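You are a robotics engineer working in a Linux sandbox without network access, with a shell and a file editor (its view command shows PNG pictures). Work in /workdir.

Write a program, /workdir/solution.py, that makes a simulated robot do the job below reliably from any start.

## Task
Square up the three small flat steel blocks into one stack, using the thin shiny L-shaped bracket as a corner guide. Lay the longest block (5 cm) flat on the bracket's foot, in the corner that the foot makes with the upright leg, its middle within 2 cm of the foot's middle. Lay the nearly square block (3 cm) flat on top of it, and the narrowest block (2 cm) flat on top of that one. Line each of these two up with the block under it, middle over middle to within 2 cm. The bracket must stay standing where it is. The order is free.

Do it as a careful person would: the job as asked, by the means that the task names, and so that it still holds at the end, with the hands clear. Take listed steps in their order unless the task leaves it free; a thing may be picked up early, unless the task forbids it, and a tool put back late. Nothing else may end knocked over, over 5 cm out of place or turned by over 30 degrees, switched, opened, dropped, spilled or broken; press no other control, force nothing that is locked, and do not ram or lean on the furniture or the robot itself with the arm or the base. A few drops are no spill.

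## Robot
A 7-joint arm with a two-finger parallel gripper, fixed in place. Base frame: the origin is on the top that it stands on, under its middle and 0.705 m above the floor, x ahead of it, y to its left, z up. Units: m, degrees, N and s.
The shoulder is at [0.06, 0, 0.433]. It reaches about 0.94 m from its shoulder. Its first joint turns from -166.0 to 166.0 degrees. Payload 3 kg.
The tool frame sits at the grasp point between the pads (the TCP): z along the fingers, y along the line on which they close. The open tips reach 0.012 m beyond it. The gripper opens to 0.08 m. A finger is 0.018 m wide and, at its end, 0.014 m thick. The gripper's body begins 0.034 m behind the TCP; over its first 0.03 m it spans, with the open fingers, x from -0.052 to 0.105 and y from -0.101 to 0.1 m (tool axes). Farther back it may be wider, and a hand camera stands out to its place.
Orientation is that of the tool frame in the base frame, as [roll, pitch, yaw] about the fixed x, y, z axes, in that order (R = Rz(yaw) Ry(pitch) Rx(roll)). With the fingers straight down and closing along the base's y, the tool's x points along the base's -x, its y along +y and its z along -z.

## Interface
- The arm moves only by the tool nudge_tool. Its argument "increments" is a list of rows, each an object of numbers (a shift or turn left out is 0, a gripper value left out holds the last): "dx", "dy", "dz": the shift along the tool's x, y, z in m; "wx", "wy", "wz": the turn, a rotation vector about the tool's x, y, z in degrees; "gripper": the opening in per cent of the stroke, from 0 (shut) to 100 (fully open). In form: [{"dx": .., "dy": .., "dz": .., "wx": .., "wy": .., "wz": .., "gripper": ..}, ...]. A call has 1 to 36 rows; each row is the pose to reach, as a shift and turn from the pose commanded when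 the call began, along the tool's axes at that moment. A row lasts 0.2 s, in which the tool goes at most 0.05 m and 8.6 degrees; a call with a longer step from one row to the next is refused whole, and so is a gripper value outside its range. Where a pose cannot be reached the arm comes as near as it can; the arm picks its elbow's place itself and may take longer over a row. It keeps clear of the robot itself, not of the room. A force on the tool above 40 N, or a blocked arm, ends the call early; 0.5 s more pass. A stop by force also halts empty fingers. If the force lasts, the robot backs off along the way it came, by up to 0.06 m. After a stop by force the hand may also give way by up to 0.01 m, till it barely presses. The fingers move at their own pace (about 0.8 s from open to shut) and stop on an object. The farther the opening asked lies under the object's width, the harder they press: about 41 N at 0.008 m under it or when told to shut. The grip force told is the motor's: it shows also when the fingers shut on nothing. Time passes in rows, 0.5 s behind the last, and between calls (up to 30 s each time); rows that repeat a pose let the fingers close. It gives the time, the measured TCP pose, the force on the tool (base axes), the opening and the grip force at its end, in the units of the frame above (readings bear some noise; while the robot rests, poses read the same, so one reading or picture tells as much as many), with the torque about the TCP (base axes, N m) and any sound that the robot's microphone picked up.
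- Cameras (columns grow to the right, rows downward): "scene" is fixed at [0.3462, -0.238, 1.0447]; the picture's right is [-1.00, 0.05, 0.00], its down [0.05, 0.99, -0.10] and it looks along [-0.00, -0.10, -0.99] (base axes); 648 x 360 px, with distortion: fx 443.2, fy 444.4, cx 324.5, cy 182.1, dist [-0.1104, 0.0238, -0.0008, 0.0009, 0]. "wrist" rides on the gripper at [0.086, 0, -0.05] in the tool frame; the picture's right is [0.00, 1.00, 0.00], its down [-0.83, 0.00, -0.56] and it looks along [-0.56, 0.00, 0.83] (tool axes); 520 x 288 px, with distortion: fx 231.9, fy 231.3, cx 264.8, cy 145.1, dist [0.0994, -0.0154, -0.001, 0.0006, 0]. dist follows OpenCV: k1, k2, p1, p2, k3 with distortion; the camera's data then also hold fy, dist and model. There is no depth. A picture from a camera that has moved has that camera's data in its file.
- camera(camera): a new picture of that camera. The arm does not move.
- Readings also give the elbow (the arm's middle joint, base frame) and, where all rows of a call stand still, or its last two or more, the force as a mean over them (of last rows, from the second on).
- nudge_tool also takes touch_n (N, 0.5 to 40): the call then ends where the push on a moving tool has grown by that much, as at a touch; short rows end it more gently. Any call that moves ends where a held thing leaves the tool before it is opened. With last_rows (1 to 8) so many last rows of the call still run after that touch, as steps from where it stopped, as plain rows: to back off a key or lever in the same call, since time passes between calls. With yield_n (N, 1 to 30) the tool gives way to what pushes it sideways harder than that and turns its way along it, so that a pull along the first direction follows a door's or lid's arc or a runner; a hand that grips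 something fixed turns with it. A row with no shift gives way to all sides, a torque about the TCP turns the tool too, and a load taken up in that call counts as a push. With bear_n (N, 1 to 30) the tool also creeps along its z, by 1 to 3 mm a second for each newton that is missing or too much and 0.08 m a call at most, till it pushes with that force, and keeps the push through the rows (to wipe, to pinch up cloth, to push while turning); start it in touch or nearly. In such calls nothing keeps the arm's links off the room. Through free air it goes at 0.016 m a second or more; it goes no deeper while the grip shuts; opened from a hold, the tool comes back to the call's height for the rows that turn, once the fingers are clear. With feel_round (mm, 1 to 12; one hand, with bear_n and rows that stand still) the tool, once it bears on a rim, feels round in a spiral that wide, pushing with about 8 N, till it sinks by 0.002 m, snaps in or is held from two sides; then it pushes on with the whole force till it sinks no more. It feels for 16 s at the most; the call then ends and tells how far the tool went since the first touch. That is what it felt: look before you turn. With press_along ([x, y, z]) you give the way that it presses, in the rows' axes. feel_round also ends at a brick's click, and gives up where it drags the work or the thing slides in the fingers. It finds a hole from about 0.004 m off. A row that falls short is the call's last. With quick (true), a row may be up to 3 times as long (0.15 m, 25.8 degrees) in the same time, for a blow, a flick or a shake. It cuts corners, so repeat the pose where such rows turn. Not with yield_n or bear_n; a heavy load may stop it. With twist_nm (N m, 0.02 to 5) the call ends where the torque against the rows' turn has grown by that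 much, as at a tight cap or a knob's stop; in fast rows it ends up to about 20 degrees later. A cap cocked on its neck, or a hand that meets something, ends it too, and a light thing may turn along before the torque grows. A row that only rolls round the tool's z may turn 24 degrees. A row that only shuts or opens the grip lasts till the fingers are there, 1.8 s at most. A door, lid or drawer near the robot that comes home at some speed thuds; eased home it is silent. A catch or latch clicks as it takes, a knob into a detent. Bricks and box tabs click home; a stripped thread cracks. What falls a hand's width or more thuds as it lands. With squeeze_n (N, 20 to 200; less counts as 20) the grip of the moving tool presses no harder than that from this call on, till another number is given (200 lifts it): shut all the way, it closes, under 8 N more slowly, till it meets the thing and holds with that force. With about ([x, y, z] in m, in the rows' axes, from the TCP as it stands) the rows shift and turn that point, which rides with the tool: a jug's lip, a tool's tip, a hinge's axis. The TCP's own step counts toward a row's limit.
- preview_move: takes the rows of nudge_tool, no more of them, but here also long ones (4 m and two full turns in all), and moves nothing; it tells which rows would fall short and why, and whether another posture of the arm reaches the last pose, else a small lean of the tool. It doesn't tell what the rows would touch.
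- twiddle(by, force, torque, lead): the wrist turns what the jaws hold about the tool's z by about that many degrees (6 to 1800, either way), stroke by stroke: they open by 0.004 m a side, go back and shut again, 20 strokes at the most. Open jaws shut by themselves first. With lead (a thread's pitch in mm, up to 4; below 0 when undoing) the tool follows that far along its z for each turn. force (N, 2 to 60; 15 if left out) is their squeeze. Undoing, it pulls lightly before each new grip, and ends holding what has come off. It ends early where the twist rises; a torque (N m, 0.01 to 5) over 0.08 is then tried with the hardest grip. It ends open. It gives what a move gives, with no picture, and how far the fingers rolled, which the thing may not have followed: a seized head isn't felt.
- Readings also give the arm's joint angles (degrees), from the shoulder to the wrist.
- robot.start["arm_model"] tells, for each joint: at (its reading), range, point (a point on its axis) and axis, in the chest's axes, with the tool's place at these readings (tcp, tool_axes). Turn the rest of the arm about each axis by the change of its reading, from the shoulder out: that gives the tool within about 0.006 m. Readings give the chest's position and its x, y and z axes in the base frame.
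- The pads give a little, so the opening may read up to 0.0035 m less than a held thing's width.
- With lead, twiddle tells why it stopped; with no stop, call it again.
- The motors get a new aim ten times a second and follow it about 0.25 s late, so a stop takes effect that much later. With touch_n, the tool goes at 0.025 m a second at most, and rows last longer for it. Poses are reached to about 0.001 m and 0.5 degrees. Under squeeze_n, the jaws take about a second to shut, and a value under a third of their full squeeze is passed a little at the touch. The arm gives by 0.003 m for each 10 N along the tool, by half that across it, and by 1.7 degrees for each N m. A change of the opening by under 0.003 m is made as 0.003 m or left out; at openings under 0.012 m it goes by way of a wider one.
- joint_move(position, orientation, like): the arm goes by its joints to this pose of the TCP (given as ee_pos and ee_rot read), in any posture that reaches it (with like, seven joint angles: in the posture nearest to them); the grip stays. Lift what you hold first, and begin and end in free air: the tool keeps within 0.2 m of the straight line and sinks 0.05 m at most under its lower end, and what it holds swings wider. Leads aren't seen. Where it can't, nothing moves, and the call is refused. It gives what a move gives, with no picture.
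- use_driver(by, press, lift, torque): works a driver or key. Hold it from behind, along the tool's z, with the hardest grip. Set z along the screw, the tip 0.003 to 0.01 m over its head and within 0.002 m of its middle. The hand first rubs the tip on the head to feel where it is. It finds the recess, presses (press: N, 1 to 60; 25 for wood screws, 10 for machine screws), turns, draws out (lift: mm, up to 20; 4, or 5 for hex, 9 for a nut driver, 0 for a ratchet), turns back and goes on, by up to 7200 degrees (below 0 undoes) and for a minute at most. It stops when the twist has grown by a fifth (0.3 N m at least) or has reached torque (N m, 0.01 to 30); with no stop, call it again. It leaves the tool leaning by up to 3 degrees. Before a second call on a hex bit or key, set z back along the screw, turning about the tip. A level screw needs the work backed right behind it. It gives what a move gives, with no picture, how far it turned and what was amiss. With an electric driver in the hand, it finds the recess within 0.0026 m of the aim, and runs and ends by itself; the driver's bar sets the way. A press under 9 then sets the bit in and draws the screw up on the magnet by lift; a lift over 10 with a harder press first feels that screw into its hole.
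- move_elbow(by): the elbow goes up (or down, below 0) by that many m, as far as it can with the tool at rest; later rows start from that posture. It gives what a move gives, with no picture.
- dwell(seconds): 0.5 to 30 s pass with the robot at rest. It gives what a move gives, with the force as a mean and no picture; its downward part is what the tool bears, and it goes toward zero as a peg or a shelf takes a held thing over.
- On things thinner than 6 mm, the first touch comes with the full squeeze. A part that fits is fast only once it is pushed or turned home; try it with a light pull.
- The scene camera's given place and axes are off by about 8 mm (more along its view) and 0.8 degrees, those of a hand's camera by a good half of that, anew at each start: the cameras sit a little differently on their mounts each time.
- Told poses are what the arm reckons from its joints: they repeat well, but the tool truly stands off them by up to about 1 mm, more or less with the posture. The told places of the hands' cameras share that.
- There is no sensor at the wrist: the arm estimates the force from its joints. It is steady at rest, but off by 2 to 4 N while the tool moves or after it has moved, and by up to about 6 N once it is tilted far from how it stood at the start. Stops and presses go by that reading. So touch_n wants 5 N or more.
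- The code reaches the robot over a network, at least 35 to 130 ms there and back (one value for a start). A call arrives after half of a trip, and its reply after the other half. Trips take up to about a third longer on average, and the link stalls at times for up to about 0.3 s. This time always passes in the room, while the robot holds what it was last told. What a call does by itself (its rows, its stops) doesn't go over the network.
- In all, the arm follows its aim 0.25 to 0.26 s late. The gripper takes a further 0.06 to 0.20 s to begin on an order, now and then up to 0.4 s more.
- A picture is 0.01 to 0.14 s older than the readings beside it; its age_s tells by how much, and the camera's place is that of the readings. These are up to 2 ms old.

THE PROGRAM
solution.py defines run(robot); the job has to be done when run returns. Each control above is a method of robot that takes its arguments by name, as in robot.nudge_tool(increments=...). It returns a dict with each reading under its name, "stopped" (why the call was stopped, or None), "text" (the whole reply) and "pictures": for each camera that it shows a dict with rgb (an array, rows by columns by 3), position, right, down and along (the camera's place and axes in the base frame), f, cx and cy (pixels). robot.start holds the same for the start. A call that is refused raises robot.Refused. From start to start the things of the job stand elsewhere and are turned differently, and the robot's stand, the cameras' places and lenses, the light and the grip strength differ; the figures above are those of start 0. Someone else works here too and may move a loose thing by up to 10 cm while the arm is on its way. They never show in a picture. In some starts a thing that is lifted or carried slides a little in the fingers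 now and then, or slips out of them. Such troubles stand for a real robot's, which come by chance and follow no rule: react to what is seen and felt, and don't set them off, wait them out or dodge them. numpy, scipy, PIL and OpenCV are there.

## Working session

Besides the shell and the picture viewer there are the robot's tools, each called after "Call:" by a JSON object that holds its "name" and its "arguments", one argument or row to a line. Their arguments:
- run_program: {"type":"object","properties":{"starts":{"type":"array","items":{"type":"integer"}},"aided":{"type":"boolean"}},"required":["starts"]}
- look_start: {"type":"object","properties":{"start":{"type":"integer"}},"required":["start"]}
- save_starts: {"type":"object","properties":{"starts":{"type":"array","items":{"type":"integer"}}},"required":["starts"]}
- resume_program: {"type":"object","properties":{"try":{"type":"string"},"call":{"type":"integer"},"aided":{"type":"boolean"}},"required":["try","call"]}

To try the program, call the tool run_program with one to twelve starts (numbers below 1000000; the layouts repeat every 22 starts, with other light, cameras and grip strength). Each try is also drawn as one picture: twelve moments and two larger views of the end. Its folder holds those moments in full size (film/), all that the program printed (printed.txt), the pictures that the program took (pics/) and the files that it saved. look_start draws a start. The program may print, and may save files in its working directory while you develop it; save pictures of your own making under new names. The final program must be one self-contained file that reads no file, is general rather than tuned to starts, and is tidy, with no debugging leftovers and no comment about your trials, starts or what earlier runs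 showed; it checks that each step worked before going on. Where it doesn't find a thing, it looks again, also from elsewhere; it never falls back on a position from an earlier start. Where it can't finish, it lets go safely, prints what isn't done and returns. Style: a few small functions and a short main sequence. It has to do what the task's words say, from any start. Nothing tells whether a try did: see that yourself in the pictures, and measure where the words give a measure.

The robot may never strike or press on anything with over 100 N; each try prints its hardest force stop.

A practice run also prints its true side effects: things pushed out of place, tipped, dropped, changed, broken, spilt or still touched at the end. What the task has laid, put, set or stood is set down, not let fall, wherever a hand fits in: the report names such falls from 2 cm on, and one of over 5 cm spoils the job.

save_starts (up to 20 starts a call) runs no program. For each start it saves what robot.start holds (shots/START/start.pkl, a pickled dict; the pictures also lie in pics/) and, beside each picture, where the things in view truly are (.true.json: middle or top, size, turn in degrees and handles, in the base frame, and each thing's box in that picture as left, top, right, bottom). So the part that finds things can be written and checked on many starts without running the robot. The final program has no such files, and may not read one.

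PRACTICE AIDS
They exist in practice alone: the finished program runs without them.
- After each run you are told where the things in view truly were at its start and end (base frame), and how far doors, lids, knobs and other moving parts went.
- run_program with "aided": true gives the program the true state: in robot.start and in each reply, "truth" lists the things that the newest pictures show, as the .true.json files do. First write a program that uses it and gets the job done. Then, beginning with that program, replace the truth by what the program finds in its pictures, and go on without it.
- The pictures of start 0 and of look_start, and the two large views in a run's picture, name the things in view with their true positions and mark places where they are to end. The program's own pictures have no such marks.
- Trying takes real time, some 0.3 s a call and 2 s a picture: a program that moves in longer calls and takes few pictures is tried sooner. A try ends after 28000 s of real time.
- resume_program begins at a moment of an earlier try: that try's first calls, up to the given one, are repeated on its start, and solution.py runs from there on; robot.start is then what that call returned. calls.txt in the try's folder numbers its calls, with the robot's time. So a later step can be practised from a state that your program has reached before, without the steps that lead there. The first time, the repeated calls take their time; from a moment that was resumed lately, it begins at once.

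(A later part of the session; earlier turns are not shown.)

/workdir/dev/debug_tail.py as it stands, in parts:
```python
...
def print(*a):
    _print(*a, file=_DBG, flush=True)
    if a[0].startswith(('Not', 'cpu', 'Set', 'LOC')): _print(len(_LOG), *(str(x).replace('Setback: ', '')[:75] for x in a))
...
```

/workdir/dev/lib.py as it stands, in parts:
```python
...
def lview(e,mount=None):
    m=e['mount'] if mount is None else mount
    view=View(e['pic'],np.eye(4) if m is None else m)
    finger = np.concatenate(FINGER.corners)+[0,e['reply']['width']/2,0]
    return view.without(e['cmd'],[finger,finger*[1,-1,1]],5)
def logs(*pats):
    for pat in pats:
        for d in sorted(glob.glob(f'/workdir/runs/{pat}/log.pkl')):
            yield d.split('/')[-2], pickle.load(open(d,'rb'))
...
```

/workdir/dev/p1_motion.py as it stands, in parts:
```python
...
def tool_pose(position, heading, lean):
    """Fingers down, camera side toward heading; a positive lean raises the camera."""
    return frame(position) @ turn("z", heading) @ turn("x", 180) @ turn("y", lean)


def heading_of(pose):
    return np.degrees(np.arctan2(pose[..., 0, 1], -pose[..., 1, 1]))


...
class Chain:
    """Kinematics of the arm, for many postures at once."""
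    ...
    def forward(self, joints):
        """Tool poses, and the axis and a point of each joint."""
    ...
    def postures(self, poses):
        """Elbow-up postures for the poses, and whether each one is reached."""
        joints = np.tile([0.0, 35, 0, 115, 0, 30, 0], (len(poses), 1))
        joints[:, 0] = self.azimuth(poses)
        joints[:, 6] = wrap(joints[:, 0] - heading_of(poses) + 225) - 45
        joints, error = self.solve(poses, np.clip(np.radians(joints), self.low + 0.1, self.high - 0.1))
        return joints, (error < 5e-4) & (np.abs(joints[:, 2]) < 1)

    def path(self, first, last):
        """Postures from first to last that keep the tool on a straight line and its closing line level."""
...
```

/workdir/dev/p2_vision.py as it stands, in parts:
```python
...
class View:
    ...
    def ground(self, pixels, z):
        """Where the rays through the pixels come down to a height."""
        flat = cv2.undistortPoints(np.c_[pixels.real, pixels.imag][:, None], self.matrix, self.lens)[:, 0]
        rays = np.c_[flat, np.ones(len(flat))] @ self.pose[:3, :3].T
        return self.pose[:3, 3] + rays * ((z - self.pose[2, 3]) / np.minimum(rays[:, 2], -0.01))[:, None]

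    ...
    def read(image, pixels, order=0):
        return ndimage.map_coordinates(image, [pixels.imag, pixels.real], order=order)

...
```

Call:
{"name": "run_program", "arguments": {
  "starts": [352,354,355,356,357,358,359,360,361,362,363,365],
  "aided": true
}}

```text
start 352: the program ran to its end; ended at 305 s after 177 calls; force stops 0; side effects: none; picture: runs/029_start352/film.png
truly, at the start (base frame, m): 50 mm gauge block middle [0.68, -0.544, 0.005], turned 167.0 degrees; angle bracket middle [0.555, -0.475, 0.03], turned -156.0 degrees; 30 mm gauge block middle [0.352, -0.261, 0.005], turned -154.0 degrees; 20 mm gauge block middle [0.184, -0.307, 0.005], turned 30.0 degrees; turntable plate middle [0.672, -0.205, 0.037], turned to 0.0 degrees (shut 0.0, open 360.0); turntable switch middle [0.632, -0.338, 0.039], slid to 0.0 (shut 0.0, open 0.018); scanning turntable middle [0.661, -0.215, 0.015], turned -45.0 degrees; lens shutter middle [0.412, 0.022, 0.037], slid to 0.0 (shut 0.0, open 0.034); red scanner panel middle [0.333, 0.12, 0.05], turned -45.0 degrees; primed door hinge half middle [0.728, -0.417, 0.029], turned -25.0 degrees; scanner power key middle [0.218, 0.062, 0.07], slid to -0.0 (shut 0.0, open 0.002); scanner scan key middle [0.247, 0.09, 0.07], slid to -0.0 (shut 0.0, open 0.002); bright steel bracket middle [0.714, 0.078, 0.02], turned -45.0 degrees
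truly, at the end (base frame, m): 50 mm gauge block middle [0.556, -0.475, 0.007], turned -156.0 degrees; angle bracket middle [0.555, -0.475, 0.03], turned -156.0 degrees; 30 mm gauge block middle [0.557, -0.474, 0.016], turned 24.0 degrees; 20 mm gauge block middle [0.556, -0.475, 0.025], turned -156.0 degrees; turntable switch middle [0.632, -0.338, 0.039], slid to 0.0 (shut 0.0, open 0.018); primed door hinge half middle [0.728, -0.417, 0.029], turned -25.0 degrees; scanning turntable middle [0.661, -0.215, 0.015], turned -45.0 degrees; turntable plate middle [0.672, -0.205, 0.037], turned to 0.0 degrees (shut 0.0, open 360.0); cast bearing flange middle [0.835, -0.325, 0.025], turned -45.0 degrees; microfibre cloth middle [0.902, -0.551, 0.003], its own corners [[0.758, -0.553, 0.003], [0.898, -0.691, 0.003], [1.038, -0.551, 0.003], [0.898, -0.412, 0.004]], 100% lying open
truly, parts that move: turntable plate turns from 0 (shut) to 360 (open) degrees: 0 at the start, 0 to 0 on the way, 0 at the end; turntable switch slides from 0 (shut) to 18 (open) mm: 0 at the start, 0 to 0 on the way, 0 at the end; lens shutter slides from 0 (shut) to 34 (open) mm: 0 at the start, 0 to 0 on the way, 0 at the end; scanner power key slides from 0 (shut) to 2 (open) mm: -0 at the start, -0 to -0 on the way, -0 at the end; scanner scan key slides from 0 (shut) to 2 (open) mm: -0 at the start, -0 to -0 on the way, -0 at the end; battery latch turns from 0 (shut) to 90 (open) degrees: 0 at the start, 0 to 0 on the way, 0 at the end
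9 a block slipped out of the fingers
17 LOCATE 5 cm block [0.6555 -0.5396 0.0000] yaw -53.5 tilt 0 support 0.89
17 LOCATED up 1.00 [-0.52, 0.0]
27 the 3 cm block is not where it was
43 cpu 19.869247106000003

start 354: the program ran to its end; ended at 209 s after 128 calls; force stops 0; side effects: none; picture: runs/029_start354/film.png
truly, at the start (base frame, m): 50 mm gauge block middle [0.823, -0.013, 0.005], turned 30.0 degrees; angle bracket middle [0.53, -0.078, 0.03], turned 121.0 degrees; 30 mm gauge block middle [0.315, 0.074, 0.005], turned 121.0 degrees; 20 mm gauge block middle [0.714, -0.048, 0.005], turned 84.0 degrees
truly, at the end (base frame, m): 50 mm gauge block middle [0.531, -0.08, 0.007], turned -58.0 degrees; angle bracket middle [0.53, -0.078, 0.03], turned 122.0 degrees; 30 mm gauge block middle [0.531, -0.08, 0.016], turned -58.0 degrees; 20 mm gauge block middle [0.531, -0.08, 0.025], turned 122.0 degrees; scanner power key middle [0.311, 0.198, 0.07], slid to -0.0 (shut 0.0, open 0.002); scanner scan key middle [0.311, 0.238, 0.07], slid to -0.0 (shut 0.0, open 0.002); lens shutter middle [0.476, 0.307, 0.037], slid to 0.0 (shut 0.0, open 0.034); red scanner panel middle [0.351, 0.32, 0.05], turned 0.0 degrees
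truly, parts that move: turntable switch slides from 0 (shut) to 18 (open) mm: 0 at the start, 0 to 0 on the way, 0 at the end; turntable plate turns from 0 (shut) to 360 (open) degrees: 0 at the start, 0 to 0 on the way, 0 at the end; lens shutter slides from 0 (shut) to 34 (open) mm: 0 at the start, 0 to 0 on the way, 0 at the end; scanner power key slides from 0 (shut) to 2 (open) mm: -0 at the start, -0 to -0 on the way, -0 at the end; scanner scan key slides from 0 (shut) to 2 (open) mm: -0 at the start, -0 to -0 on the way, -0 at the end
31 cpu 15.044907961

start 355: the program ran to its end; ended at 216 s after 128 calls; force stops 0; side effects: none; picture: runs/029_start355/film.png
truly, at the start (base frame, m): 50 mm gauge block middle [0.594, 0.054, 0.005], turned -108.0 degrees; angle bracket middle [0.662, -0.062, 0.03], turned 158.0 degrees; 30 mm gauge block middle [0.283, -0.079, 0.005], turned 94.0 degrees; 20 mm gauge block middle [0.325, 0.015, 0.005], turned -171.0 degrees
truly, at the end (base frame, m): 50 mm gauge block middle [0.664, -0.062, 0.007], turned -22.0 degrees; angle bracket middle [0.662, -0.062, 0.03], turned 158.0 degrees; 30 mm gauge block middle [0.666, -0.063, 0.016], turned -22.0 degrees; 20 mm gauge block middle [0.665, -0.063, 0.025], turned -22.0 degrees; scanning turntable middle [0.72, 0.315, 0.015], turned 0.0 degrees; turntable plate middle [0.72, 0.33, 0.037], turned to 0.0 degrees (shut 0.0, open 360.0); primed door hinge half middle [0.91, 0.22, 0.029], turned 20.0 degrees
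truly, parts that move: scanner power key slides from 0 (shut) to 2 (open) mm: -0 at the start, -0 to -0 on the way, -0 at the end; scanner scan key slides from 0 (shut) to 2 (open) mm: -0 at the start, -0 to -0 on the way, -0 at the end; lens shutter slides from 0 (shut) to 34 (open) mm: 0 at the start, 0 to 0 on the way, 0 at the end; battery latch turns from 0 (shut) to 90 (open) degrees: 0 at the start, 0 to 0 on the way, 0 at the end; turntable switch slides from 0 (shut) to 18 (open) mm: 0 at the start, 0 to 0 on the way, 0 at the end; turntable plate turns from 0 (shut) to 360 (open) degrees: 0 at the start, 0 to 0 on the way, 0 at the end
18 the 3 cm block is not where it was
34 cpu 17.438174275999998

start 356: the program ran to its end; ended at 200 s after 125 calls; force stops 0; side effects: none; picture: runs/029_start356/film.png
truly, at the start (base frame, m): 50 mm gauge block middle [0.59, -0.111, 0.005], turned -155.0 degrees; angle bracket middle [0.768, -0.022, 0.03], turned 145.0 degrees; 30 mm gauge block middle [0.617, -0.046, 0.005], turned 19.0 degrees; 20 mm gauge block middle [0.335, -0.063, 0.005], turned 98.0 degrees; lens shutter middle [0.376, 0.307, 0.037], slid to 0.0 (shut 0.0, open 0.034); red scanner panel middle [0.251, 0.32, 0.05], turned 0.0 degrees; bright steel bracket middle [0.55, 0.56, 0.02], turned 0.0 degrees; turntable plate middle [0.72, 0.33, 0.037], turned to 0.0 degrees (shut 0.0, open 360.0); scanning turntable middle [0.72, 0.315, 0.015], turned 0.0 degrees; calibration block middle [0.42, 0.67, 0.045], turned 8.0 degrees; turntable switch middle [0.786, 0.208, 0.039], slid to 0.0 (shut 0.0, open 0.018); matting spray middle [0.53, 0.73, 0.112], turned 90.0 degrees
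truly, at the end (base frame, m): 50 mm gauge block middle [0.771, -0.023, 0.007], turned -35.0 degrees; angle bracket middle [0.769, -0.022, 0.03], turned 145.0 degrees; 30 mm gauge block middle [0.772, -0.023, 0.016], turned 144.0 degrees; 20 mm gauge block middle [0.772, -0.024, 0.025], turned -36.0 degrees; turntable switch middle [0.786, 0.208, 0.039], slid to 0.0 (shut 0.0, open 0.018); primed door hinge half middle [0.91, 0.22, 0.029], turned 20.0 degrees; scanning turntable middle [0.72, 0.315, 0.015], turned 0.0 degrees; turntable plate middle [0.72, 0.33, 0.037], turned to 0.0 degrees (shut 0.0, open 360.0); cast bearing flange middle [0.92, 0.36, 0.025], turned 0.0 degrees
truly, parts that move: lens shutter slides from 0 (shut) to 34 (open) mm: 0 at the start, 0 to 0 on the way, 0 at the end; turntable plate turns from 0 (shut) to 360 (open) degrees: 0 at the start, 0 to 0 on the way, 0 at the end; turntable switch slides from 0 (shut) to 18 (open) mm: 0 at the start, 0 to 0 on the way, 0 at the end
31 cpu 15.104907498

start 357: the program ran to its end; ended at 208 s after 114 calls; force stops 0; side effects: none; picture: runs/029_start357/film.png
truly, at the start (base frame, m): 50 mm gauge block middle [0.777, -0.116, 0.005], turned -164.0 degrees; angle bracket middle [0.771, 0.111, 0.03], turned 110.0 degrees; 30 mm gauge block middle [0.655, 0.109, 0.005], turned 72.0 degrees; 20 mm gauge block middle [0.415, -0.057, 0.005], turned 8.0 degrees; scanner power key middle [0.261, 0.198, 0.07], slid to -0.0 (shut 0.0, open 0.002); scanner scan key middle [0.261, 0.238, 0.07], slid to -0.0 (shut 0.0, open 0.002); red scanner panel middle [0.301, 0.32, 0.05], turned 0.0 degrees; turntable switch middle [0.836, 0.208, 0.039], slid to 0.0 (shut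 0.0, open 0.018)
truly, at the end (base frame, m): 50 mm gauge block middle [0.773, 0.107, 0.007], turned 110.0 degrees; angle bracket middle [0.771, 0.109, 0.03], turned 110.0 degrees; 30 mm gauge block middle [0.773, 0.105, 0.016], turned -71.0 degrees; 20 mm gauge block middle [0.773, 0.106, 0.025], turned 110.0 degrees; turntable switch middle [0.836, 0.208, 0.039], slid to 0.0 (shut 0.0, open 0.018); turntable plate middle [0.77, 0.33, 0.037], turned to 0.0 degrees (shut 0.0, open 360.0); scanning turntable middle [0.77, 0.315, 0.015], turned 0.0 degrees; primed door hinge half middle [0.96, 0.22, 0.029], turned 20.0 degrees; lens shutter middle [0.426, 0.307, 0.037], slid to 0.0 (shut 0.0, open 0.034); microfibre cloth middle [1.177, 0.248, 0.003], its own corners [[1.077, 0.145, 0.003], [1.274, 0.146, 0.003], [1.274, 0.344, 0.003], [1.077, 0.343, 0.004]], 100% lying open; door latch housing middle [0.988, 0.498, 0.026], turned -15.0 degrees
truly, parts that move: scanner power key slides from 0 (shut) to 2 (open) mm: -0 at the start, -0 to -0 on the way, -0 at the end; scanner scan key slides from 0 (shut) to 2 (open) mm: -0 at the start, -0 to -0 on the way, -0 at the end; turntable switch slides from 0 (shut) to 18 (open) mm: 0 at the start, 0 to 0 on the way, 0 at the end; turntable plate turns from 0 (shut) to 360 (open) degrees: 0 at the start, 0 to 0 on the way, 0 at the end; lens shutter slides from 0 (shut) to 34 (open) mm: 0 at the start, 0 to 0 on the way, 0 at the end
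31 cpu 14.290067785

start 358: the program ran to its end; ended at 439 s after 263 calls; force stops 0; side effects: none; picture: runs/029_start358/film.png
truly, at the start (base frame, m): 50 mm gauge block middle [0.82, 0.002, 0.005], turned 66.0 degrees; angle bracket middle [0.566, 0.009, 0.03], turned 162.0 degrees; 30 mm gauge block middle [0.65, -0.122, 0.005], turned -6.0 degrees; 20 mm gauge block middle [0.404, -0.093, 0.005], turned 118.0 degrees
truly, at the end (base frame, m): 50 mm gauge block middle [0.567, 0.009, 0.007], turned -18.0 degrees; angle bracket middle [0.566, 0.009, 0.03], turned 162.0 degrees; 30 mm gauge block middle [0.569, 0.008, 0.016], turned 162.0 degrees; 20 mm gauge block middle [0.57, 0.008, 0.025], turned -18.0 degrees; lens shutter middle [0.426, 0.307, 0.037], slid to 0.0 (shut 0.0, open 0.034); turntable switch middle [0.836, 0.208, 0.039], slid to 0.0 (shut 0.0, open 0.018); scanning turntable middle [0.77, 0.315, 0.015], turned 0.0 degrees; turntable plate middle [0.77, 0.33, 0.037], turned to 0.0 degrees (shut 0.0, open 360.0); red scanner panel middle [0.301, 0.32, 0.05], turned 0.0 degrees
truly, parts that move: scanner power key slides from 0 (shut) to 2 (open) mm: -0 at the start, -0 to -0 on the way, -0 at the end; scanner scan key slides from 0 (shut) to 2 (open) mm: -0 at the start, -0 to -0 on the way, -0 at the end; lens shutter slides from 0 (shut) to 34 (open) mm: 0 at the start, 0 to 0 on the way, 0 at the end; turntable switch slides from 0 (shut) to 18 (open) mm: 0 at the start, 0 to 0 on the way, 0 at the end; turntable plate turns from 0 (shut) to 360 (open) degrees: 0 at the start, 0 to 0 on the way, 0 at the end; battery latch turns from 0 (shut) to 90 (open) degrees: 0 at the start, 0 to 0 on the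 way, 0 at the end
18 a block slipped out of the fingers
26 LOCATE 3 cm block [0.6500 -0.0693 0.0000] yaw -4.7 tilt 0 support 0.94
26 LOCATED up 1.00 [1.66, 0.0]
36 a block slipped out of the fingers
44 LOCATE 2 cm block [0.3181 0.0234 0.0031] yaw -23.4 tilt 3 support 0.19
47 LOCATE 2 cm block [0.2649 -0.0626 0.0000] yaw -5.2 tilt 0 support 0.76
47 LOCATED up 1.00 [1.15, 0.0]
49 a block slipped out of the fingers
57 LOCATE 2 cm block [0.3126 -0.0069 0.0000] yaw 82.2 tilt 0 support 0.86
57 LOCATED up 1.00 [1.54, 0.0]
59 a block slipped out of the fingers
67 LOCATE 2 cm block [0.3144 -0.0068 0.0000] yaw 79.6 tilt 0 support 0.88
67 LOCATED up 1.00 [1.6, 0.0]
74 cpu 37.302282654

start 359: the program ran to its end; ended at 322 s after 180 calls; force stops 0; side effects: none; picture: runs/029_start359/film.png
truly, at the start (base frame, m): 50 mm gauge block middle [0.776, -0.069, 0.005], turned 31.0 degrees; angle bracket middle [0.656, 0.117, 0.03], turned 33.0 degrees; 30 mm gauge block middle [0.296, 0.01, 0.005], turned 117.0 degrees; 20 mm gauge block middle [0.417, -0.096, 0.005], turned -76.0 degrees; turntable switch middle [0.786, 0.208, 0.039], slid to 0.0 (shut 0.0, open 0.018)
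truly, at the end (base frame, m): 50 mm gauge block middle [0.654, 0.115, 0.007], turned 33.0 degrees; angle bracket middle [0.655, 0.116, 0.03], turned 33.0 degrees; 30 mm gauge block middle [0.653, 0.114, 0.016], turned -147.0 degrees; 20 mm gauge block middle [0.653, 0.115, 0.025], turned 33.0 degrees; turntable switch middle [0.786, 0.208, 0.039], slid to 0.0 (shut 0.0, open 0.018); scanning turntable middle [0.72, 0.315, 0.015], turned 0.0 degrees; turntable plate middle [0.72, 0.33, 0.037], turned to 0.0 degrees (shut 0.0, open 360.0); primed door hinge half middle [0.91, 0.22, 0.029], turned 20.0 degrees; cast bearing flange middle [0.92, 0.36, 0.025], turned 0.0 degrees; lens shutter middle [0.376, 0.307, 0.037], slid to 0.0 (shut 0.0, open 0.034)
truly, parts that move: turntable switch slides from 0 (shut) to 18 (open) mm: 0 at the start, 0 to 0 on the way, 0 at the end; scanner power key slides from 0 (shut) to 2 (open) mm: -0 at the start, -0 to -0 on the way, -0 at the end; scanner scan key slides from 0 (shut) to 2 (open) mm: -0 at the start, -0 to -0 on the way, -0 at the end; lens shutter slides from 0 (shut) to 34 (open) mm: 0 at the start, 0 to 0 on the way, 0 at the end; turntable plate turns from 0 (shut) to 360 (open) degrees: 0 at the start, 0 to 0 on the way, 0 at the end; battery latch turns from 0 (shut) to 90 (open) degrees: 0 at the start, 0 to 0 on the way, 0 at the end
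19 a block slipped out of the fingers
27 LOCATE 3 cm block [0.3232 0.0218 0.0000] yaw -42.2 tilt 0 support 0.88
27 LOCATED up 1.00 [1.65, 0.0]
37 a block slipped out of the fingers
45 LOCATE 2 cm block [0.4180 -0.0472 0.0000] yaw -75.3 tilt 0 support 0.87
45 LOCATED up 1.00 [1.64, 0.0]
52 cpu 25.389440677

start 360: the program ran to its end; ended at 266 s after 145 calls; force stops 0; side effects: none; picture: runs/029_start360/film.png
truly, at the start (base frame, m): 50 mm gauge block middle [0.612, 0.554, 0.005], turned 135.0 degrees; angle bracket middle [0.511, 0.512, 0.03], turned 146.0 degrees; 30 mm gauge block middle [0.168, 0.291, 0.005], turned -45.0 degrees; 20 mm gauge block middle [0.205, 0.252, 0.005], turned -178.0 degrees
truly, at the end (base frame, m): 50 mm gauge block middle [0.513, 0.509, 0.007], turned 146.0 degrees; angle bracket middle [0.512, 0.511, 0.03], turned 146.0 degrees; 30 mm gauge block middle [0.514, 0.509, 0.016], turned -34.0 degrees; 20 mm gauge block middle [0.516, 0.509, 0.025], turned -34.0 degrees; turntable switch middle [0.409, 0.703, 0.039], slid to 0.0 (shut 0.0, open 0.018); scanning turntable middle [0.287, 0.732, 0.015], turned 45.0 degrees; turntable plate middle [0.276, 0.742, 0.037], turned to 0.0 degrees (shut 0.0, open 360.0); cast bearing flange middle [0.396, 0.905, 0.025], turned 45.0 degrees
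truly, parts that move: turntable switch slides from 0 (shut) to 18 (open) mm: 0 at the start, 0 to 0 on the way, 0 at the end; turntable plate turns from 0 (shut) to 360 (open) degrees: 0 at the start, 0 to 0 on the way, 0 at the end; lens shutter slides from 0 (shut) to 34 (open) mm: 0 at the start, 0 to 0 on the way, 0 at the end; scanner power key slides from 0 (shut) to 2 (open) mm: -0 at the start, -0 to -0 on the way, -0 at the end; scanner scan key slides from 0 (shut) to 2 (open) mm: -0 at the start, -0 to -0 on the way, -0 at the end; battery latch turns from 0 (shut) to 90 (open) degrees: 0 at the start, 0 to 0 on the way, 0 at the end
37 cpu 16.523186583

start 361: the program ran to its end; ended at 602 s after 343 calls; force stops 0; side effects: none; picture: runs/029_start361/film.png
truly, at the start (base frame, m): 50 mm gauge block middle [0.828, -0.114, 0.005], turned 131.0 degrees; angle bracket middle [0.621, -0.002, 0.03], turned 40.0 degrees; 30 mm gauge block middle [0.284, 0.032, 0.005], turned -147.0 degrees; 20 mm gauge block middle [0.553, -0.027, 0.005], turned -50.0 degrees; turntable switch middle [0.786, 0.208, 0.039], slid to 0.0 (shut 0.0, open 0.018); lens shutter middle [0.376, 0.307, 0.037], slid to 0.0 (shut 0.0, open 0.034); turntable plate middle [0.72, 0.33, 0.037], turned to 0.0 degrees (shut 0.0, open 360.0); scanning turntable middle [0.72, 0.315, 0.015], turned 0.0 degrees; scanner power key middle [0.211, 0.198, 0.07], slid to -0.0 (shut 0.0, open 0.002); red scanner panel middle [0.251, 0.32, 0.05], turned 0.0 degrees; scanner scan key middle [0.211, 0.238, 0.07], slid to -0.0 (shut 0.0, open 0.002); primed door hinge half middle [0.91, 0.22, 0.029], turned 20.0 degrees
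truly, at the end (base frame, m): 50 mm gauge block middle [0.619, -0.003, 0.007], turned 40.0 degrees; angle bracket middle [0.62, -0.003, 0.03], turned 40.0 degrees; 30 mm gauge block middle [0.617, -0.004, 0.016], turned -140.0 degrees; 20 mm gauge block middle [0.619, -0.003, 0.025], turned 40.0 degrees; turntable switch middle [0.786, 0.208, 0.039], slid to 0.0 (shut 0.0, open 0.018); scanning turntable middle [0.72, 0.315, 0.015], turned 0.0 degrees; turntable plate middle [0.72, 0.33, 0.037], turned to 0.0 degrees (shut 0.0, open 360.0); primed door hinge half middle [0.91, 0.22, 0.029], turned 20.0 degrees
truly, parts that move: turntable switch slides from 0 (shut) to 18 (open) mm: 0 at the start, 0 to 0 on the way, 0 at the end; lens shutter slides from 0 (shut) to 34 (open) mm: 0 at the start, 0 to 0 on the way, 0 at the end; turntable plate turns from 0 (shut) to 360 (open) degrees: 0 at the start, 0 to 0 on the way, 0 at the end; scanner power key slides from 0 (shut) to 2 (open) mm: -0 at the start, -0 to -0 on the way, -0 at the end; scanner scan key slides from 0 (shut) to 2 (open) mm: -0 at the start, -0 to -0 on the way, -0 at the end; battery latch turns from 0 (shut) to 90 (open) degrees: 0 at the start, 0 to 0 on the way, 0 at the end
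12 the 5 cm block is not where it was
15 a block slipped out of the fingers
23 LOCATE 5 cm block [0.7763 -0.0138 0.0000] yaw -43.2 tilt 0 support 0.94
23 LOCATED up 1.00 [1.65, 0.0]
25 a block slipped out of the fingers
33 LOCATE 5 cm block [0.7661 0.0026 0.0000] yaw -20.8 tilt 0 support 0.94
33 LOCATED up 1.00 [1.66, 0.0]
58 a block slipped out of the fingers
62 LOCATE 2 cm block [0.5472 -0.0268 0.0000] yaw -63.5 tilt 0 support 0.87
62 LOCATED up 1.00 [0.76, 0.0]
65 a block slipped out of the fingers
69 LOCATE 2 cm block [0.5512 -0.0283 0.0093] yaw 120.5 tilt 90 support 0.87
69 LOCATED up 0.00 [0.23, -0.18]
79 LOCATE 2 cm block [0.4781 -0.0009 0.0000] yaw 30.2 tilt 0 support 0.92
79 LOCATED up 1.00 [1.66, 0.0]
81 a block slipped out of the fingers
89 LOCATE 2 cm block [0.5528 -0.0350 0.0000] yaw 42.5 tilt 0 support 0.93
89 LOCATED up 1.00 [1.58, 0.0]
96 cpu 47.462862119

start 362: the program ran to its end; ended at 275 s after 150 calls; force stops 0; side effects: none; picture: runs/029_start362/film.png
truly, at the start (base frame, m): 50 mm gauge block middle [0.879, 0.004, 0.005], turned 111.0 degrees; angle bracket middle [0.735, 0.101, 0.03], turned 86.0 degrees; 30 mm gauge block middle [0.609, -0.084, 0.005], turned 158.0 degrees; 20 mm gauge block middle [0.511, 0.002, 0.005], turned -112.0 degrees; lens shutter middle [0.376, 0.307, 0.037], slid to 0.0 (shut 0.0, open 0.034); red scanner panel middle [0.251, 0.32, 0.05], turned 0.0 degrees; turntable plate middle [0.72, 0.33, 0.037], turned to 0.0 degrees (shut 0.0, open 360.0); scanning turntable middle [0.72, 0.315, 0.015], turned 0.0 degrees; scanner power key middle [0.211, 0.198, 0.07], slid to -0.0 (shut 0.0, open 0.002); turntable switch middle [0.786, 0.208, 0.039], slid to 0.0 (shut 0.0, open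 0.018); bright steel bracket middle [0.55, 0.56, 0.02], turned 0.0 degrees; matting spray trigger middle [0.53, 0.699, 0.18], turned to -0.0 degrees (shut 0.0, open 20.0)
truly, at the end (base frame, m): 50 mm gauge block middle [0.734, 0.096, 0.007], turned -95.0 degrees; angle bracket middle [0.735, 0.098, 0.03], turned 85.0 degrees; 30 mm gauge block middle [0.734, 0.094, 0.016], turned -94.0 degrees; 20 mm gauge block middle [0.734, 0.093, 0.025], turned 86.0 degrees; turntable switch middle [0.786, 0.208, 0.039], slid to 0.0 (shut 0.0, open 0.018); turntable plate middle [0.72, 0.33, 0.037], turned to 0.0 degrees (shut 0.0, open 360.0); scanning turntable middle [0.72, 0.315, 0.015], turned 0.0 degrees; cast bearing flange middle [0.92, 0.36, 0.025], turned 0.0 degrees; microfibre cloth middle [1.127, 0.248, 0.003], its own corners [[1.027, 0.145, 0.003], [1.224, 0.146, 0.003], [1.224, 0.344, 0.003], [1.027, 0.343, 0.004]], 100% lying open; lab beaker middle [0.8, 0.52, 0.048], turned 0.0 degrees
truly, parts that move: lens shutter slides from 0 (shut) to 34 (open) mm: 0 at the start, 0 to 0 on the way, 0 at the end; turntable plate turns from 0 (shut) to 360 (open) degrees: 0 at the start, 0 to 0 on the way, 0 at the end; scanner power key slides from 0 (shut) to 2 (open) mm: -0 at the start, -0 to -0 on the way, -0 at the end; turntable switch slides from 0 (shut) to 18 (open) mm: 0 at the start, 0 to 0 on the way, 0 at the end; matting spray trigger turns from 0 (shut) to 20 (open) degrees: -0 at the start, -0 to -0 on the way, -0 at the end
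9 a move was refused: it found no way there; nothing moved
9 a move was refused: it found no way there; nothing moved
9 a move was refused: it found no way there; nothing moved
9 a move was refused: it found no way there; nothing moved
9 a move was refused: it found no way there; nothing moved
9 a move was refused: it found no way there; nothing moved
37 cpu 20.389433895

start 363: the program ran to its end; ended at 200 s after 119 calls; force stops 0; side effects: none; picture: runs/029_start363/film.png
truly, at the start (base frame, m): 50 mm gauge block middle [0.758, 0.08, 0.005], turned -89.0 degrees; angle bracket middle [0.405, -0.051, 0.03], turned -92.0 degrees; 30 mm gauge block middle [0.29, -0.06, 0.005], turned 45.0 degrees; 20 mm gauge block middle [0.361, 0.092, 0.005], turned 87.0 degrees; scanner power key middle [0.211, 0.198, 0.07], slid to -0.0 (shut 0.0, open 0.002); turntable switch middle [0.786, 0.208, 0.039], slid to 0.0 (shut 0.0, open 0.018); red scanner panel middle [0.251, 0.32, 0.05], turned 0.0 degrees; turntable plate middle [0.72, 0.33, 0.037], turned to 0.0 degrees (shut 0.0, open 360.0); scanning turntable middle [0.72, 0.315, 0.015], turned 0.0 degrees
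truly, at the end (base frame, m): 50 mm gauge block middle [0.405, -0.048, 0.007], turned -92.0 degrees; angle bracket middle [0.405, -0.051, 0.03], turned -92.0 degrees; 30 mm gauge block middle [0.406, -0.048, 0.016], turned -91.0 degrees; 20 mm gauge block middle [0.405, -0.048, 0.025], turned 88.0 degrees; lens shutter middle [0.376, 0.307, 0.037], slid to 0.0 (shut 0.0, open 0.034); red scanner panel middle [0.251, 0.32, 0.05], turned 0.0 degrees
truly, parts that move: scanner power key slides from 0 (shut) to 2 (open) mm: -0 at the start, -0 to -0 on the way, -0 at the end; turntable switch slides from 0 (shut) to 18 (open) mm: 0 at the start, 0 to 0 on the way, 0 at the end; turntable plate turns from 0 (shut) to 360 (open) degrees: 0 at the start, 0 to 0 on the way, 0 at the end; lens shutter slides from 0 (shut) to 34 (open) mm: 0 at the start, 0 to 0 on the way, 0 at the end
30 cpu 14.80408195

start 365: the program ran to its end; ended at 247 s after 157 calls; force stops 0; side effects: none; picture: runs/029_start365/film.png
truly, at the start (base frame, m): 50 mm gauge block middle [0.879, 0.083, 0.005], turned 32.0 degrees; angle bracket middle [0.769, 0.047, 0.03], turned -147.0 degrees; 30 mm gauge block middle [0.421, 0.105, 0.005], turned 87.0 degrees; 20 mm gauge block middle [0.572, 0.078, 0.005], turned -126.0 degrees; scanner power key middle [0.411, 0.198, 0.07], slid to -0.0 (shut 0.0, open 0.002); scanner scan key middle [0.411, 0.238, 0.07], slid to -0.0 (shut 0.0, open 0.002); lens shutter middle [0.576, 0.307, 0.037], slid to 0.0 (shut 0.0, open 0.034); red scanner panel middle [0.451, 0.32, 0.05], turned 0.0 degrees; battery latch middle [0.406, 0.405, 0.106], turned to 0.0 degrees (shut 0.0, open 90.0); battery pack middle [0.406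, 0.425, 0.084], turned 0.0 degrees
truly, at the end (base frame, m): 50 mm gauge block middle [0.77, 0.048, 0.007], turned 33.0 degrees; angle bracket middle [0.769, 0.047, 0.03], turned -147.0 degrees; 30 mm gauge block middle [0.772, 0.049, 0.016], turned 33.0 degrees; 20 mm gauge block middle [0.772, 0.048, 0.025], turned -147.0 degrees; turntable switch middle [0.986, 0.208, 0.039], slid to 0.0 (shut 0.0, open 0.018); lens shutter middle [0.576, 0.307, 0.037], slid to 0.0 (shut 0.0, open 0.034); scanning turntable middle [0.92, 0.315, 0.015], turned 0.0 degrees; turntable plate middle [0.92, 0.33, 0.037], turned to 0.0 degrees (shut 0.0, open 360.0); scanner power key middle [0.411, 0.198, 0.07], slid to -0.0 (shut 0.0, open 0.002); scanner scan key middle [0.411, 0.238, 0.07], slid to -0.0 (shut 0.0, open 0.002); red scanner panel middle [0.451, 0.32, 0.05], turned 0.0 degrees
truly, parts that move: scanner power key slides from 0 (shut) to 2 (open) mm: -0 at the start, -0 to -0 on the way, -0 at the end; scanner scan key slides from 0 (shut) to 2 (open) mm: -0 at the start, -0 to -0 on the way, -0 at the end; lens shutter slides from 0 (shut) to 34 (open) mm: 0 at the start, 0 to 0 on the way, 0 at the end; battery latch turns from 0 (shut) to 90 (open) degrees: 0 at the start, 0 to 0 on the way, 0 at the end; turntable switch slides from 0 (shut) to 18 (open) mm: 0 at the start, 0 to 0 on the way, 0 at the end; turntable plate turns from 0 (shut) to 360 (open) degrees: 0 at the start, 0 to 0 on the way, 0 at the end; matting spray trigger turns from 0 (shut) to 20 (open) degrees: -0 at the start, -0 to -0 on the way, -0 at the end
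40 cpu 17.407590503
```

```bash
cd /workdir/runs; sed -n 14,60p 029_start362/debug.txt | cut -c1-200; sed -n 20,50p 029_start362/calls.txt | tr '\n' ';'; grep -c refused 0*/debug.txt 0*/printed.txt | grep -v ":0"
```

```text
     seen [('3 cm block', '[0.6080 -0.0870 0.0000] yaw -20.8', '0.89 0.63', False)]
MOUNT [-0.0043 -0.002   0.0052] [0.7348 0.0993 0.0000] yaw 85.7
EDGE [0.6450 0.1920 0.0000] yaw -89.9 origin margin 0.191
  pic 6 t=26.8 at [0.887 0.003 0.19 ] h -5 lean 20 ['look_at', 'follow', 'find']
     seen [('5 cm block', '[0.8789 0.0037 0.0000] yaw -68.8', '0.82 1.00', True), ('5 cm block', '[0.8905 0.2089 0.0000] yaw -69.4', '0.55 1.00', False), ('3 cm block', '[0.8971 0.2571 0.0000] yaw 18.
PLAN 5 cm block from [0.8789 0.0037 0.0000] yaw -68.8 to [0.8000 0.0400 0.0000] yaw 0.0 aside False span 0.050 lean 20 offset [-0.    -0.007] cost 1.30
  pic 7 t=30.9 at [0.872 0.001 0.125] h 21 lean 20 ['confirm', 'pick', 'move_next']
     refit 5 cm block n=1 support 0.81 moved [-0.1 -1.4  0. ] -1.9
  pic 8 t=36.2 at [0.871 0.001 0.045] h 19 lean 20 ['confirm', 'pick', 'move_next']
     refit 5 cm block n=1 support 0.85 moved [ 0.8 -0.   0. ] 1.6
     lower touch=False z 0.0154 goal 0.0154 F [0.4, -1.3, 1.3]
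RAMP from [0.871 0.    0.015] need [ 0. -0.  0.] got [0. 0.]
RAMP from [0.8   0.033 0.015] need [ 0. -0.  0.] got [0. 0.]
Setback: a move was refused: it found no way there; nothing moved
RAMP from [ 0.797 -0.006  0.015] need [ 0. -0.  0.] got [0. 0.]
Setback: a move was refused: it found no way there; nothing moved
RAMP from [ 0.76  -0.007  0.015] need [ 0. -0.  0.] got [0. 0.]
Setback: a move was refused: it found no way there; nothing moved
RAMP from [ 0.757 -0.006  0.015] need [ 0. -0.  0.] got [0. 0.]
Setback: a move was refused: it found no way there; nothing moved
RAMP from [ 0.8   -0.007  0.015] need [ 0. -0.  0.] got [0. 0.]
Setback: a move was refused: it found no way there; nothing moved
RAMP from [ 0.764 -0.006  0.015] need [ 0. -0.  0.] got [0. 0.]
Setback: a move was refused: it found no way there; nothing moved
RAMP from [0.794 0.004 0.015] need [ 0. -0.  0.] got [0. 0.]
     lower touch=True z 0.0155 goal 0.0104 F [-0.3, -1.4, 0.9]
  pic 9 t=71.4 at [0.734 0.097 0.125] h -94 lean 0 ['look_at', 'circle', 'review']
  pic 10 t=74.7 at [0.704 0.122 0.125] h 176 lean 0 ['look_at', 'circle', 'review']
  pic 11 t=78.0 at [0.738 0.132 0.125] h 86 lean 0 ['look_at', 'circle', 'review']
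  pic 12 t=85.5 at [0.768 0.116 0.125] h -4 lean 0 ['look_at', 'circle', 'review']
     refit bracket n=4 support 0.81 moved [-0.   0.8  0. ] 0.0
REVIEW 0 []
  pic 13 t=87.6 at [ 0.803 -0.001  0.19 ] h -4 lean 20 ['look_at', 'follow', 'find']
     seen [('5 cm block', '[0.8017 -0.0001 0.0000] yaw 59.9', '0.93 1.00', True), ('2 cm block', '[0.6112 -0.0871 0.0000] yaw -21.2', '0.86 0.55', False)]
PLAN 5 cm block from [0.8017 -0.0001 0.0000] yaw 59.9 to [0.7337 0.0968 0.0025] yaw -94.3 aside False span 0.035 lean 10 offset [-0.01  0.  ] cost 2.05
  pic 14 t=99.0 at [ 0.797 -0.009  0.125] h 75 lean 10 ['confirm', 'pick', 'move_next']
     refit 5 cm block n=1 support 0.84 moved [-0.6  0.6  0. ] 0.9
  pic 15 t=104.6 at [ 0.796 -0.009  0.044] h 76 lean 10 ['confirm', 'pick', 'move_next']
     refit 5 cm block n=1 support 0.83 moved [-0.1 -1.5  0. ] -0.5
     lower touch=False z 0.0144 goal 0.0144 F [0.5, -0.3, 1.6]
RAMP from [ 0.797 -0.01   0.014] need [ 0. -0.  0.] got [0. 0.]
RAMP from [0.735 0.117 0.017] need [ 0.    -0.055  0.   ] got [0. 0.]
  pic 16 t=118.0 at [0.737 0.137 0.125] h -94 lean 10 ['check_load', 'move_next', 'run']
     refit top face n=1 support 0.59 moved [-0.9  0.  -0.2] -0.0
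     refit stack n=1 support 0.94 moved [-0.2 -1.1  0. ] 0.4
RAMP from [0.735 0.114 0.017] need [ 0.    -0.052  0.   ] got [0. 0.]
     lower touch=True z 0.0172 goal 0.0120 F [0.5, 0.6, 0.3]
20 31.0 s camera;21 32.2 s nudge_tool;22 36.2 s nudge_tool;23 36.4 s camera;24 37.5 s nudge_tool;25 39.4 s nudge_tool;26 41.2 s nudge_tool;27 43.2 s nudge_tool;28 45.3 s nudge_tool;29 47.6 s joint_move;30 50.1 s joint_move;31 54.6 s joint_move;32 55.7 s joint_move;33 60.7 s nudge_tool;34 61.8 s nudge_tool;35 64.5 s nudge_tool;36 66.0 s nudge_tool;37 68.0 s nudge_tool;38 69.1 s nudge_tool;39 71.4 s joint_move;40 71.5 s camera;41 74.7 s joint_move;42 74.9 s camera;43 78.0 s joint_move;44 78.2 s camera;45 85.5 s joint_move;46 85.7 s camera;47 87.6 s joint_move;48 87.7 s camera;49 90.0 s nudge_tool;50 92.7 s joint_move;029_start362/debug.txt:6
003_start3/printed.txt:6
007_start14/printed.txt:1
007_start6/printed.txt:1
027_start324/printed.txt:2
029_start362/printed.txt:6
```

```bash
cd /workdir/dev; grep -h EDGE ../runs/029*/debug.txt; cat > t45.py <<'E'
exec(open('/workdir/dev/lib.py').read())
name,L=next(logs('029_start362'))
st=pickle.load(open('/workdir/shots/10/start.pkl','rb')); ch=Chain(st)
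q=np.radians(L[7]['reply']['joint angles']); print(np.degrees(q), np.degrees(ch.low), np.degrees(ch.high))
for pos,h in (([0.8,0.033,0.125],90),([0.8,0.033,0.125],-90),([0.797,-0.006,0.125],60),([0.76,-0.007,0.125],90),([0.794,0.004,0.125],-30)):
    g=tool_pose(pos,h,20); p,ok=ch.postures(g[None]); W=ch.path(q,p[0]); print('goal',pos,h,ok,np.degrees(p[0]).round())
    for w in W:
        f=ch.forward(w[None])[0][0]; print('    ',np.degrees(w).round(),f[:3,3].round(3),'h %.0f lean %.0f roll %.0f'%(heading_of(f),np.degrees(np.arcsin(f[2,0])),np.degrees(np.arcsin(f[2,1]))))
E
python3 t45.py; grep -B3 -A3 refused ../runs/003_start3/printed.txt | head -20 | cut -c1-200
```

```text
EDGE [0.4399 -0.6297 0.0000] yaw 45.2 origin margin 0.137
EDGE [0.4227 -0.1383 0.0000] yaw 90.1 origin margin 0.139
EDGE [1.0862 -0.1350 0.0000] yaw 90.2 origin margin 0.139
EDGE [0.8214 -0.1372 0.0000] yaw 90.1 origin margin 0.139
EDGE [0.5809 -0.1363 0.0000] yaw 90.8 origin margin 0.144
EDGE [0.9981 -0.1350 0.0000] yaw 90.2 origin margin 0.138
EDGE [0.6429 -0.1347 0.0000] yaw 90.1 origin margin 0.136
EDGE [0.2883 0.0966 0.0000] yaw 135.2 origin margin 0.137
EDGE [0.8225 -0.1376 0.0000] yaw 89.9 origin margin 0.136
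EDGE [0.6450 0.1920 0.0000] yaw -89.9 origin margin 0.191
EDGE [0.5032 -0.1374 0.0000] yaw 90.1 origin margin 0.138
EDGE [1.0286 -0.1352 0.0000] yaw 90.3 origin margin 0.140
[ -11.6   67.4   16.1   65.6  -10.5   30.4 -200.7] [-161.71  -96.71 -161.71    8.29 -161.71  -30.71 -206.71] [161.71  96.71 161.71 171.71 161.71 176.71 116.71]
goal [0.8, 0.033, 0.125] 90 [ True] [-8. 60.  9. 73. 15. 50. 77.]
     [   1.   64.   -0.   70.  -16.   29. -144.] [0.86 0.01 0.12] h -22 lean 20 roll -0
     [  8.  75.  -7.  43. -14.  65. -72.] [0.84 0.01 0.12] h -95 lean 20 roll -1
     [-0. 82.  3. 28.  1. 81. 11.] [0.82 0.02 0.12] h 170 lean 12 roll 2
goal [0.8, 0.033, 0.125] -90 [ True] [ 13.  61.  -9.  70. -15.  53. -73.]
     [   1.   60.   -0.   77.  -17.   26. -144.] [0.84 0.01 0.12] h -20 lean 20 roll -0
     [ 12.  61.  -9.  71. -15.  52. -75.] [0.8  0.03 0.12] h -87 lean 20 roll 0
goal [0.797, -0.006, 0.125] 60 [ True] [-12.  55.  12.  84.  16.  34. 101.]
     [  -0.   64.    1.   70.  -15.   28. -149.] [0.86 0.   0.12] h -19 lean 20 roll -0
     [  8.  71.  -7.  51. -15.  58. -83.] [ 0.85 -0.    0.12] h -83 lean 20 roll -0
     [-2. 82.  3. 28. -1. 81.  7.] [ 0.82 -0.    0.12] h 172 lean 11 roll 1
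     [-13.  58.  12.  77.  14.  43.  87.] [ 0.8  -0.01  0.12] h 76 lean 20 roll 0
goal [0.76, -0.007, 0.125] 90 [ True] [-12.  53.  10.  86.  17.  45.  72.]
     [   1.   62.   -1.   73.  -16.   28. -144.] [0.86 0.   0.12] h -22 lean 20 roll -0
     [  8.  69.  -7.  55. -15.  61. -72.] [ 0.83 -0.    0.12] h -95 lean 20 roll -0
     [-2. 75.  3. 40.  0. 83.  9.] [ 0.79 -0.01  0.12] h 170 lean 18 roll 0
goal [0.794, 0.004, 0.125] -30 [ True] [  10.   53.  -10.   92.   -9.   19. -137.]
     [   1.   56.   -1.   85.  -10.   19. -160.] [0.82 0.   0.12] h -11 lean 20 roll -0
elbow: [0.3279, 0.032, 0.6171]
chest position: [0.0001, 0.0001, 0.4328]
chest axes: [[1.0, 0.0001, 0.0], [-0.0001, 1.0, 0.0], [0.0, 0.0, 1.0]] 1.2156171798706055
refused 30 mm gauge block 160.4927954728031 0 0.3 it found no way there; nothing moved
30 mm gauge block 160.4927954728031 0 0.2 [ 0.258 -0.07   0.121] t: 26.4
ee_pos: [0.2582, -0.0704, 0.1217]
ee_rot: [-179.9, 0.2, 160.6]
--
elbow: [0.2302, -0.0011, 0.712]
chest position: [0.0001, 0.0001, 0.4328]
chest axes: [[1.0, 0.0, 0.0001], [0.0, 1.0, 0.0], [-0.0001, 0.0, 1.0]] 3.106361150741577
refused 30 mm gauge block -19.507204527196915 30 0.2 it found no way there; nothing moved
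refused 30 mm gauge block -19.507204527196915 30 0.15 it found no way there; nothing moved
refused 20 mm gauge block 183.23970029610214 0 0.3 it found no way there; nothing moved
20 mm gauge block 183.23970029610214 0 0.2 [0.299 0.014 0.121] t: 27.8
ee_pos: [0.2991, 0.0141, 0.1203]
ee_rot: [-179.9, 0.1, -176.7]
--
elbow: [0.2341, 0.0419, 0.706]
chest position: [0.0001, 0.0001, 0.4328]
```

```bash
cd /workdir/dev; cat > t46.py <<'E'
exec(open('/workdir/dev/lib.py').read())
import os
OUT=pickle.load(open('layouts.pkl','rb'))
if not os.path.exists('/tmp/edge2.pkl'):
    D=[]
    for name,L in logs('01[4-9]*','02*'):
        k=next((i for i,e in enumerate(L) if 'pick' in e.get('who',[]) ),None)
        if k is None or 'cmd' not in L[0] or L[k]['mount'] is None: continue
        table=np.array([np.zeros(2)]+[p[:2,3] for p in L[k]['places'].values()])
        rows=[]; plans=[]
        for i,e in enumerate(L):
            if 'pick' in e['who'] and 'pick' not in L[i-1]['who'] and 'bracket' in e['places']: plans.append((len(rows),[e['cmd'][:2,3],e['places']['bracket'][:2,3]]))
            if 'review' in e['who'] or 'check_load' in e['who']: continue
            v=lview(e,L[k]['mount']); l=v.lines[np.abs(v.lines@[1,-1])>40]
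            rows+=list((v.ground(l.ravel(),0)@[1,1j,0]).reshape(-1,2))
        D.append((name,table,np.array(rows),plans))
    pickle.dump(D,open('/tmp/edge2.pkl','wb'))
D=pickle.load(open('/tmp/edge2.pkl','rb'))
def lines(ends,spots,tol):
    ends = np.r_[ends, ends[:, ::-1]]
    lengths, inward = np.abs(ends @ [1, -1]), np.exp(1j * np.angle(ends @ [1j, -1j]))
    on_line = np.abs(((ends - ends[:, :1, None]) / inward[:, None, None]).real).max(2) < tol
    inside = ((np.dot(spots, [1, 1j]) - ends[:, :1]) / inward[:, None]).real.min(1) > -0.01
    return ends[:,0],inward,inside * (on_line @ np.minimum(lengths, 0.3) ** 2)/2
for tol in (0.005,0.008):
  T_,F_=[],[]
  for name,table,rows,plans in D:
    T=OUT[int(name.split('start')[1])%22][0]; n0=T[0,1]+1j*T[1,1]
    for n,spots in plans:
        p,inw,s=lines(rows[:n],table,tol)
        for q in np.dot(spots,[1,1j]):
            m=((q-p)/inw).real; m0=(q/n0).real+0.139
            good=(np.abs(inw-n0)<0.15)&(np.abs(m-m0)<0.02)
            if m0<0.1: T_.append((round(s[good].max(initial=0),2),name))
            bad=(m<min(0.11,m0-0.02))&(np.abs(inw+n0)>0.2)&~good
            if bad.any(): b=np.argmax(s*bad); F_.append((round(s[b]*bad[b],2),name,round(np.degrees(np.angle(inw[b]/n0))),round(m[b],2)))
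  print(tol,len(T_),[(float(a),b) for a,b in sorted(T_)[:8]]); print([(float(a),b,c,float(d)) for a,b,c,d in sorted(set(F_))[::-1][:8]])
E
python3 t46.py
```

```text
0.005 217 [(0.41, '014_start30'), (0.41, '029_start360'), (0.44, '025_start228'), (0.45, '019_start52'), (0.47, '029_start357'), (0.48, '015_start30'), (0.49, '026_start206'), (0.51, '014_start38')]
[(1.35, '017_start47', 90, 0.04), (1.19, '017_start47', 90, 0.04), (1.02, '017_start47', 90, 0.04), (0.86, '017_start47', 90, 0.04), (0.69, '017_start47', 90, 0.04), (0.53, '017_start47', 90, 0.04), (0.36, '017_start47', 164, 0.11), (0.36, '017_start47', 90, 0.04)]
0.008 217 [(0.41, '029_start360'), (0.44, '025_start228'), (0.47, '019_start52'), (0.49, '014_start30'), (0.49, '029_start357'), (0.5, '015_start30'), (0.51, '018_start49'), (0.52, '026_start206')]
[(1.39, '017_start47', 90, 0.04), (1.23, '017_start47', 90, 0.04), (1.06, '017_start47', 90, 0.04), (0.9, '017_start47', 90, 0.04), (0.73, '017_start47', 90, 0.04), (0.58, '014_start40', -2, 0.0), (0.57, '017_start47', 90, 0.04), (0.41, '017_start47', 90, 0.04)]
```

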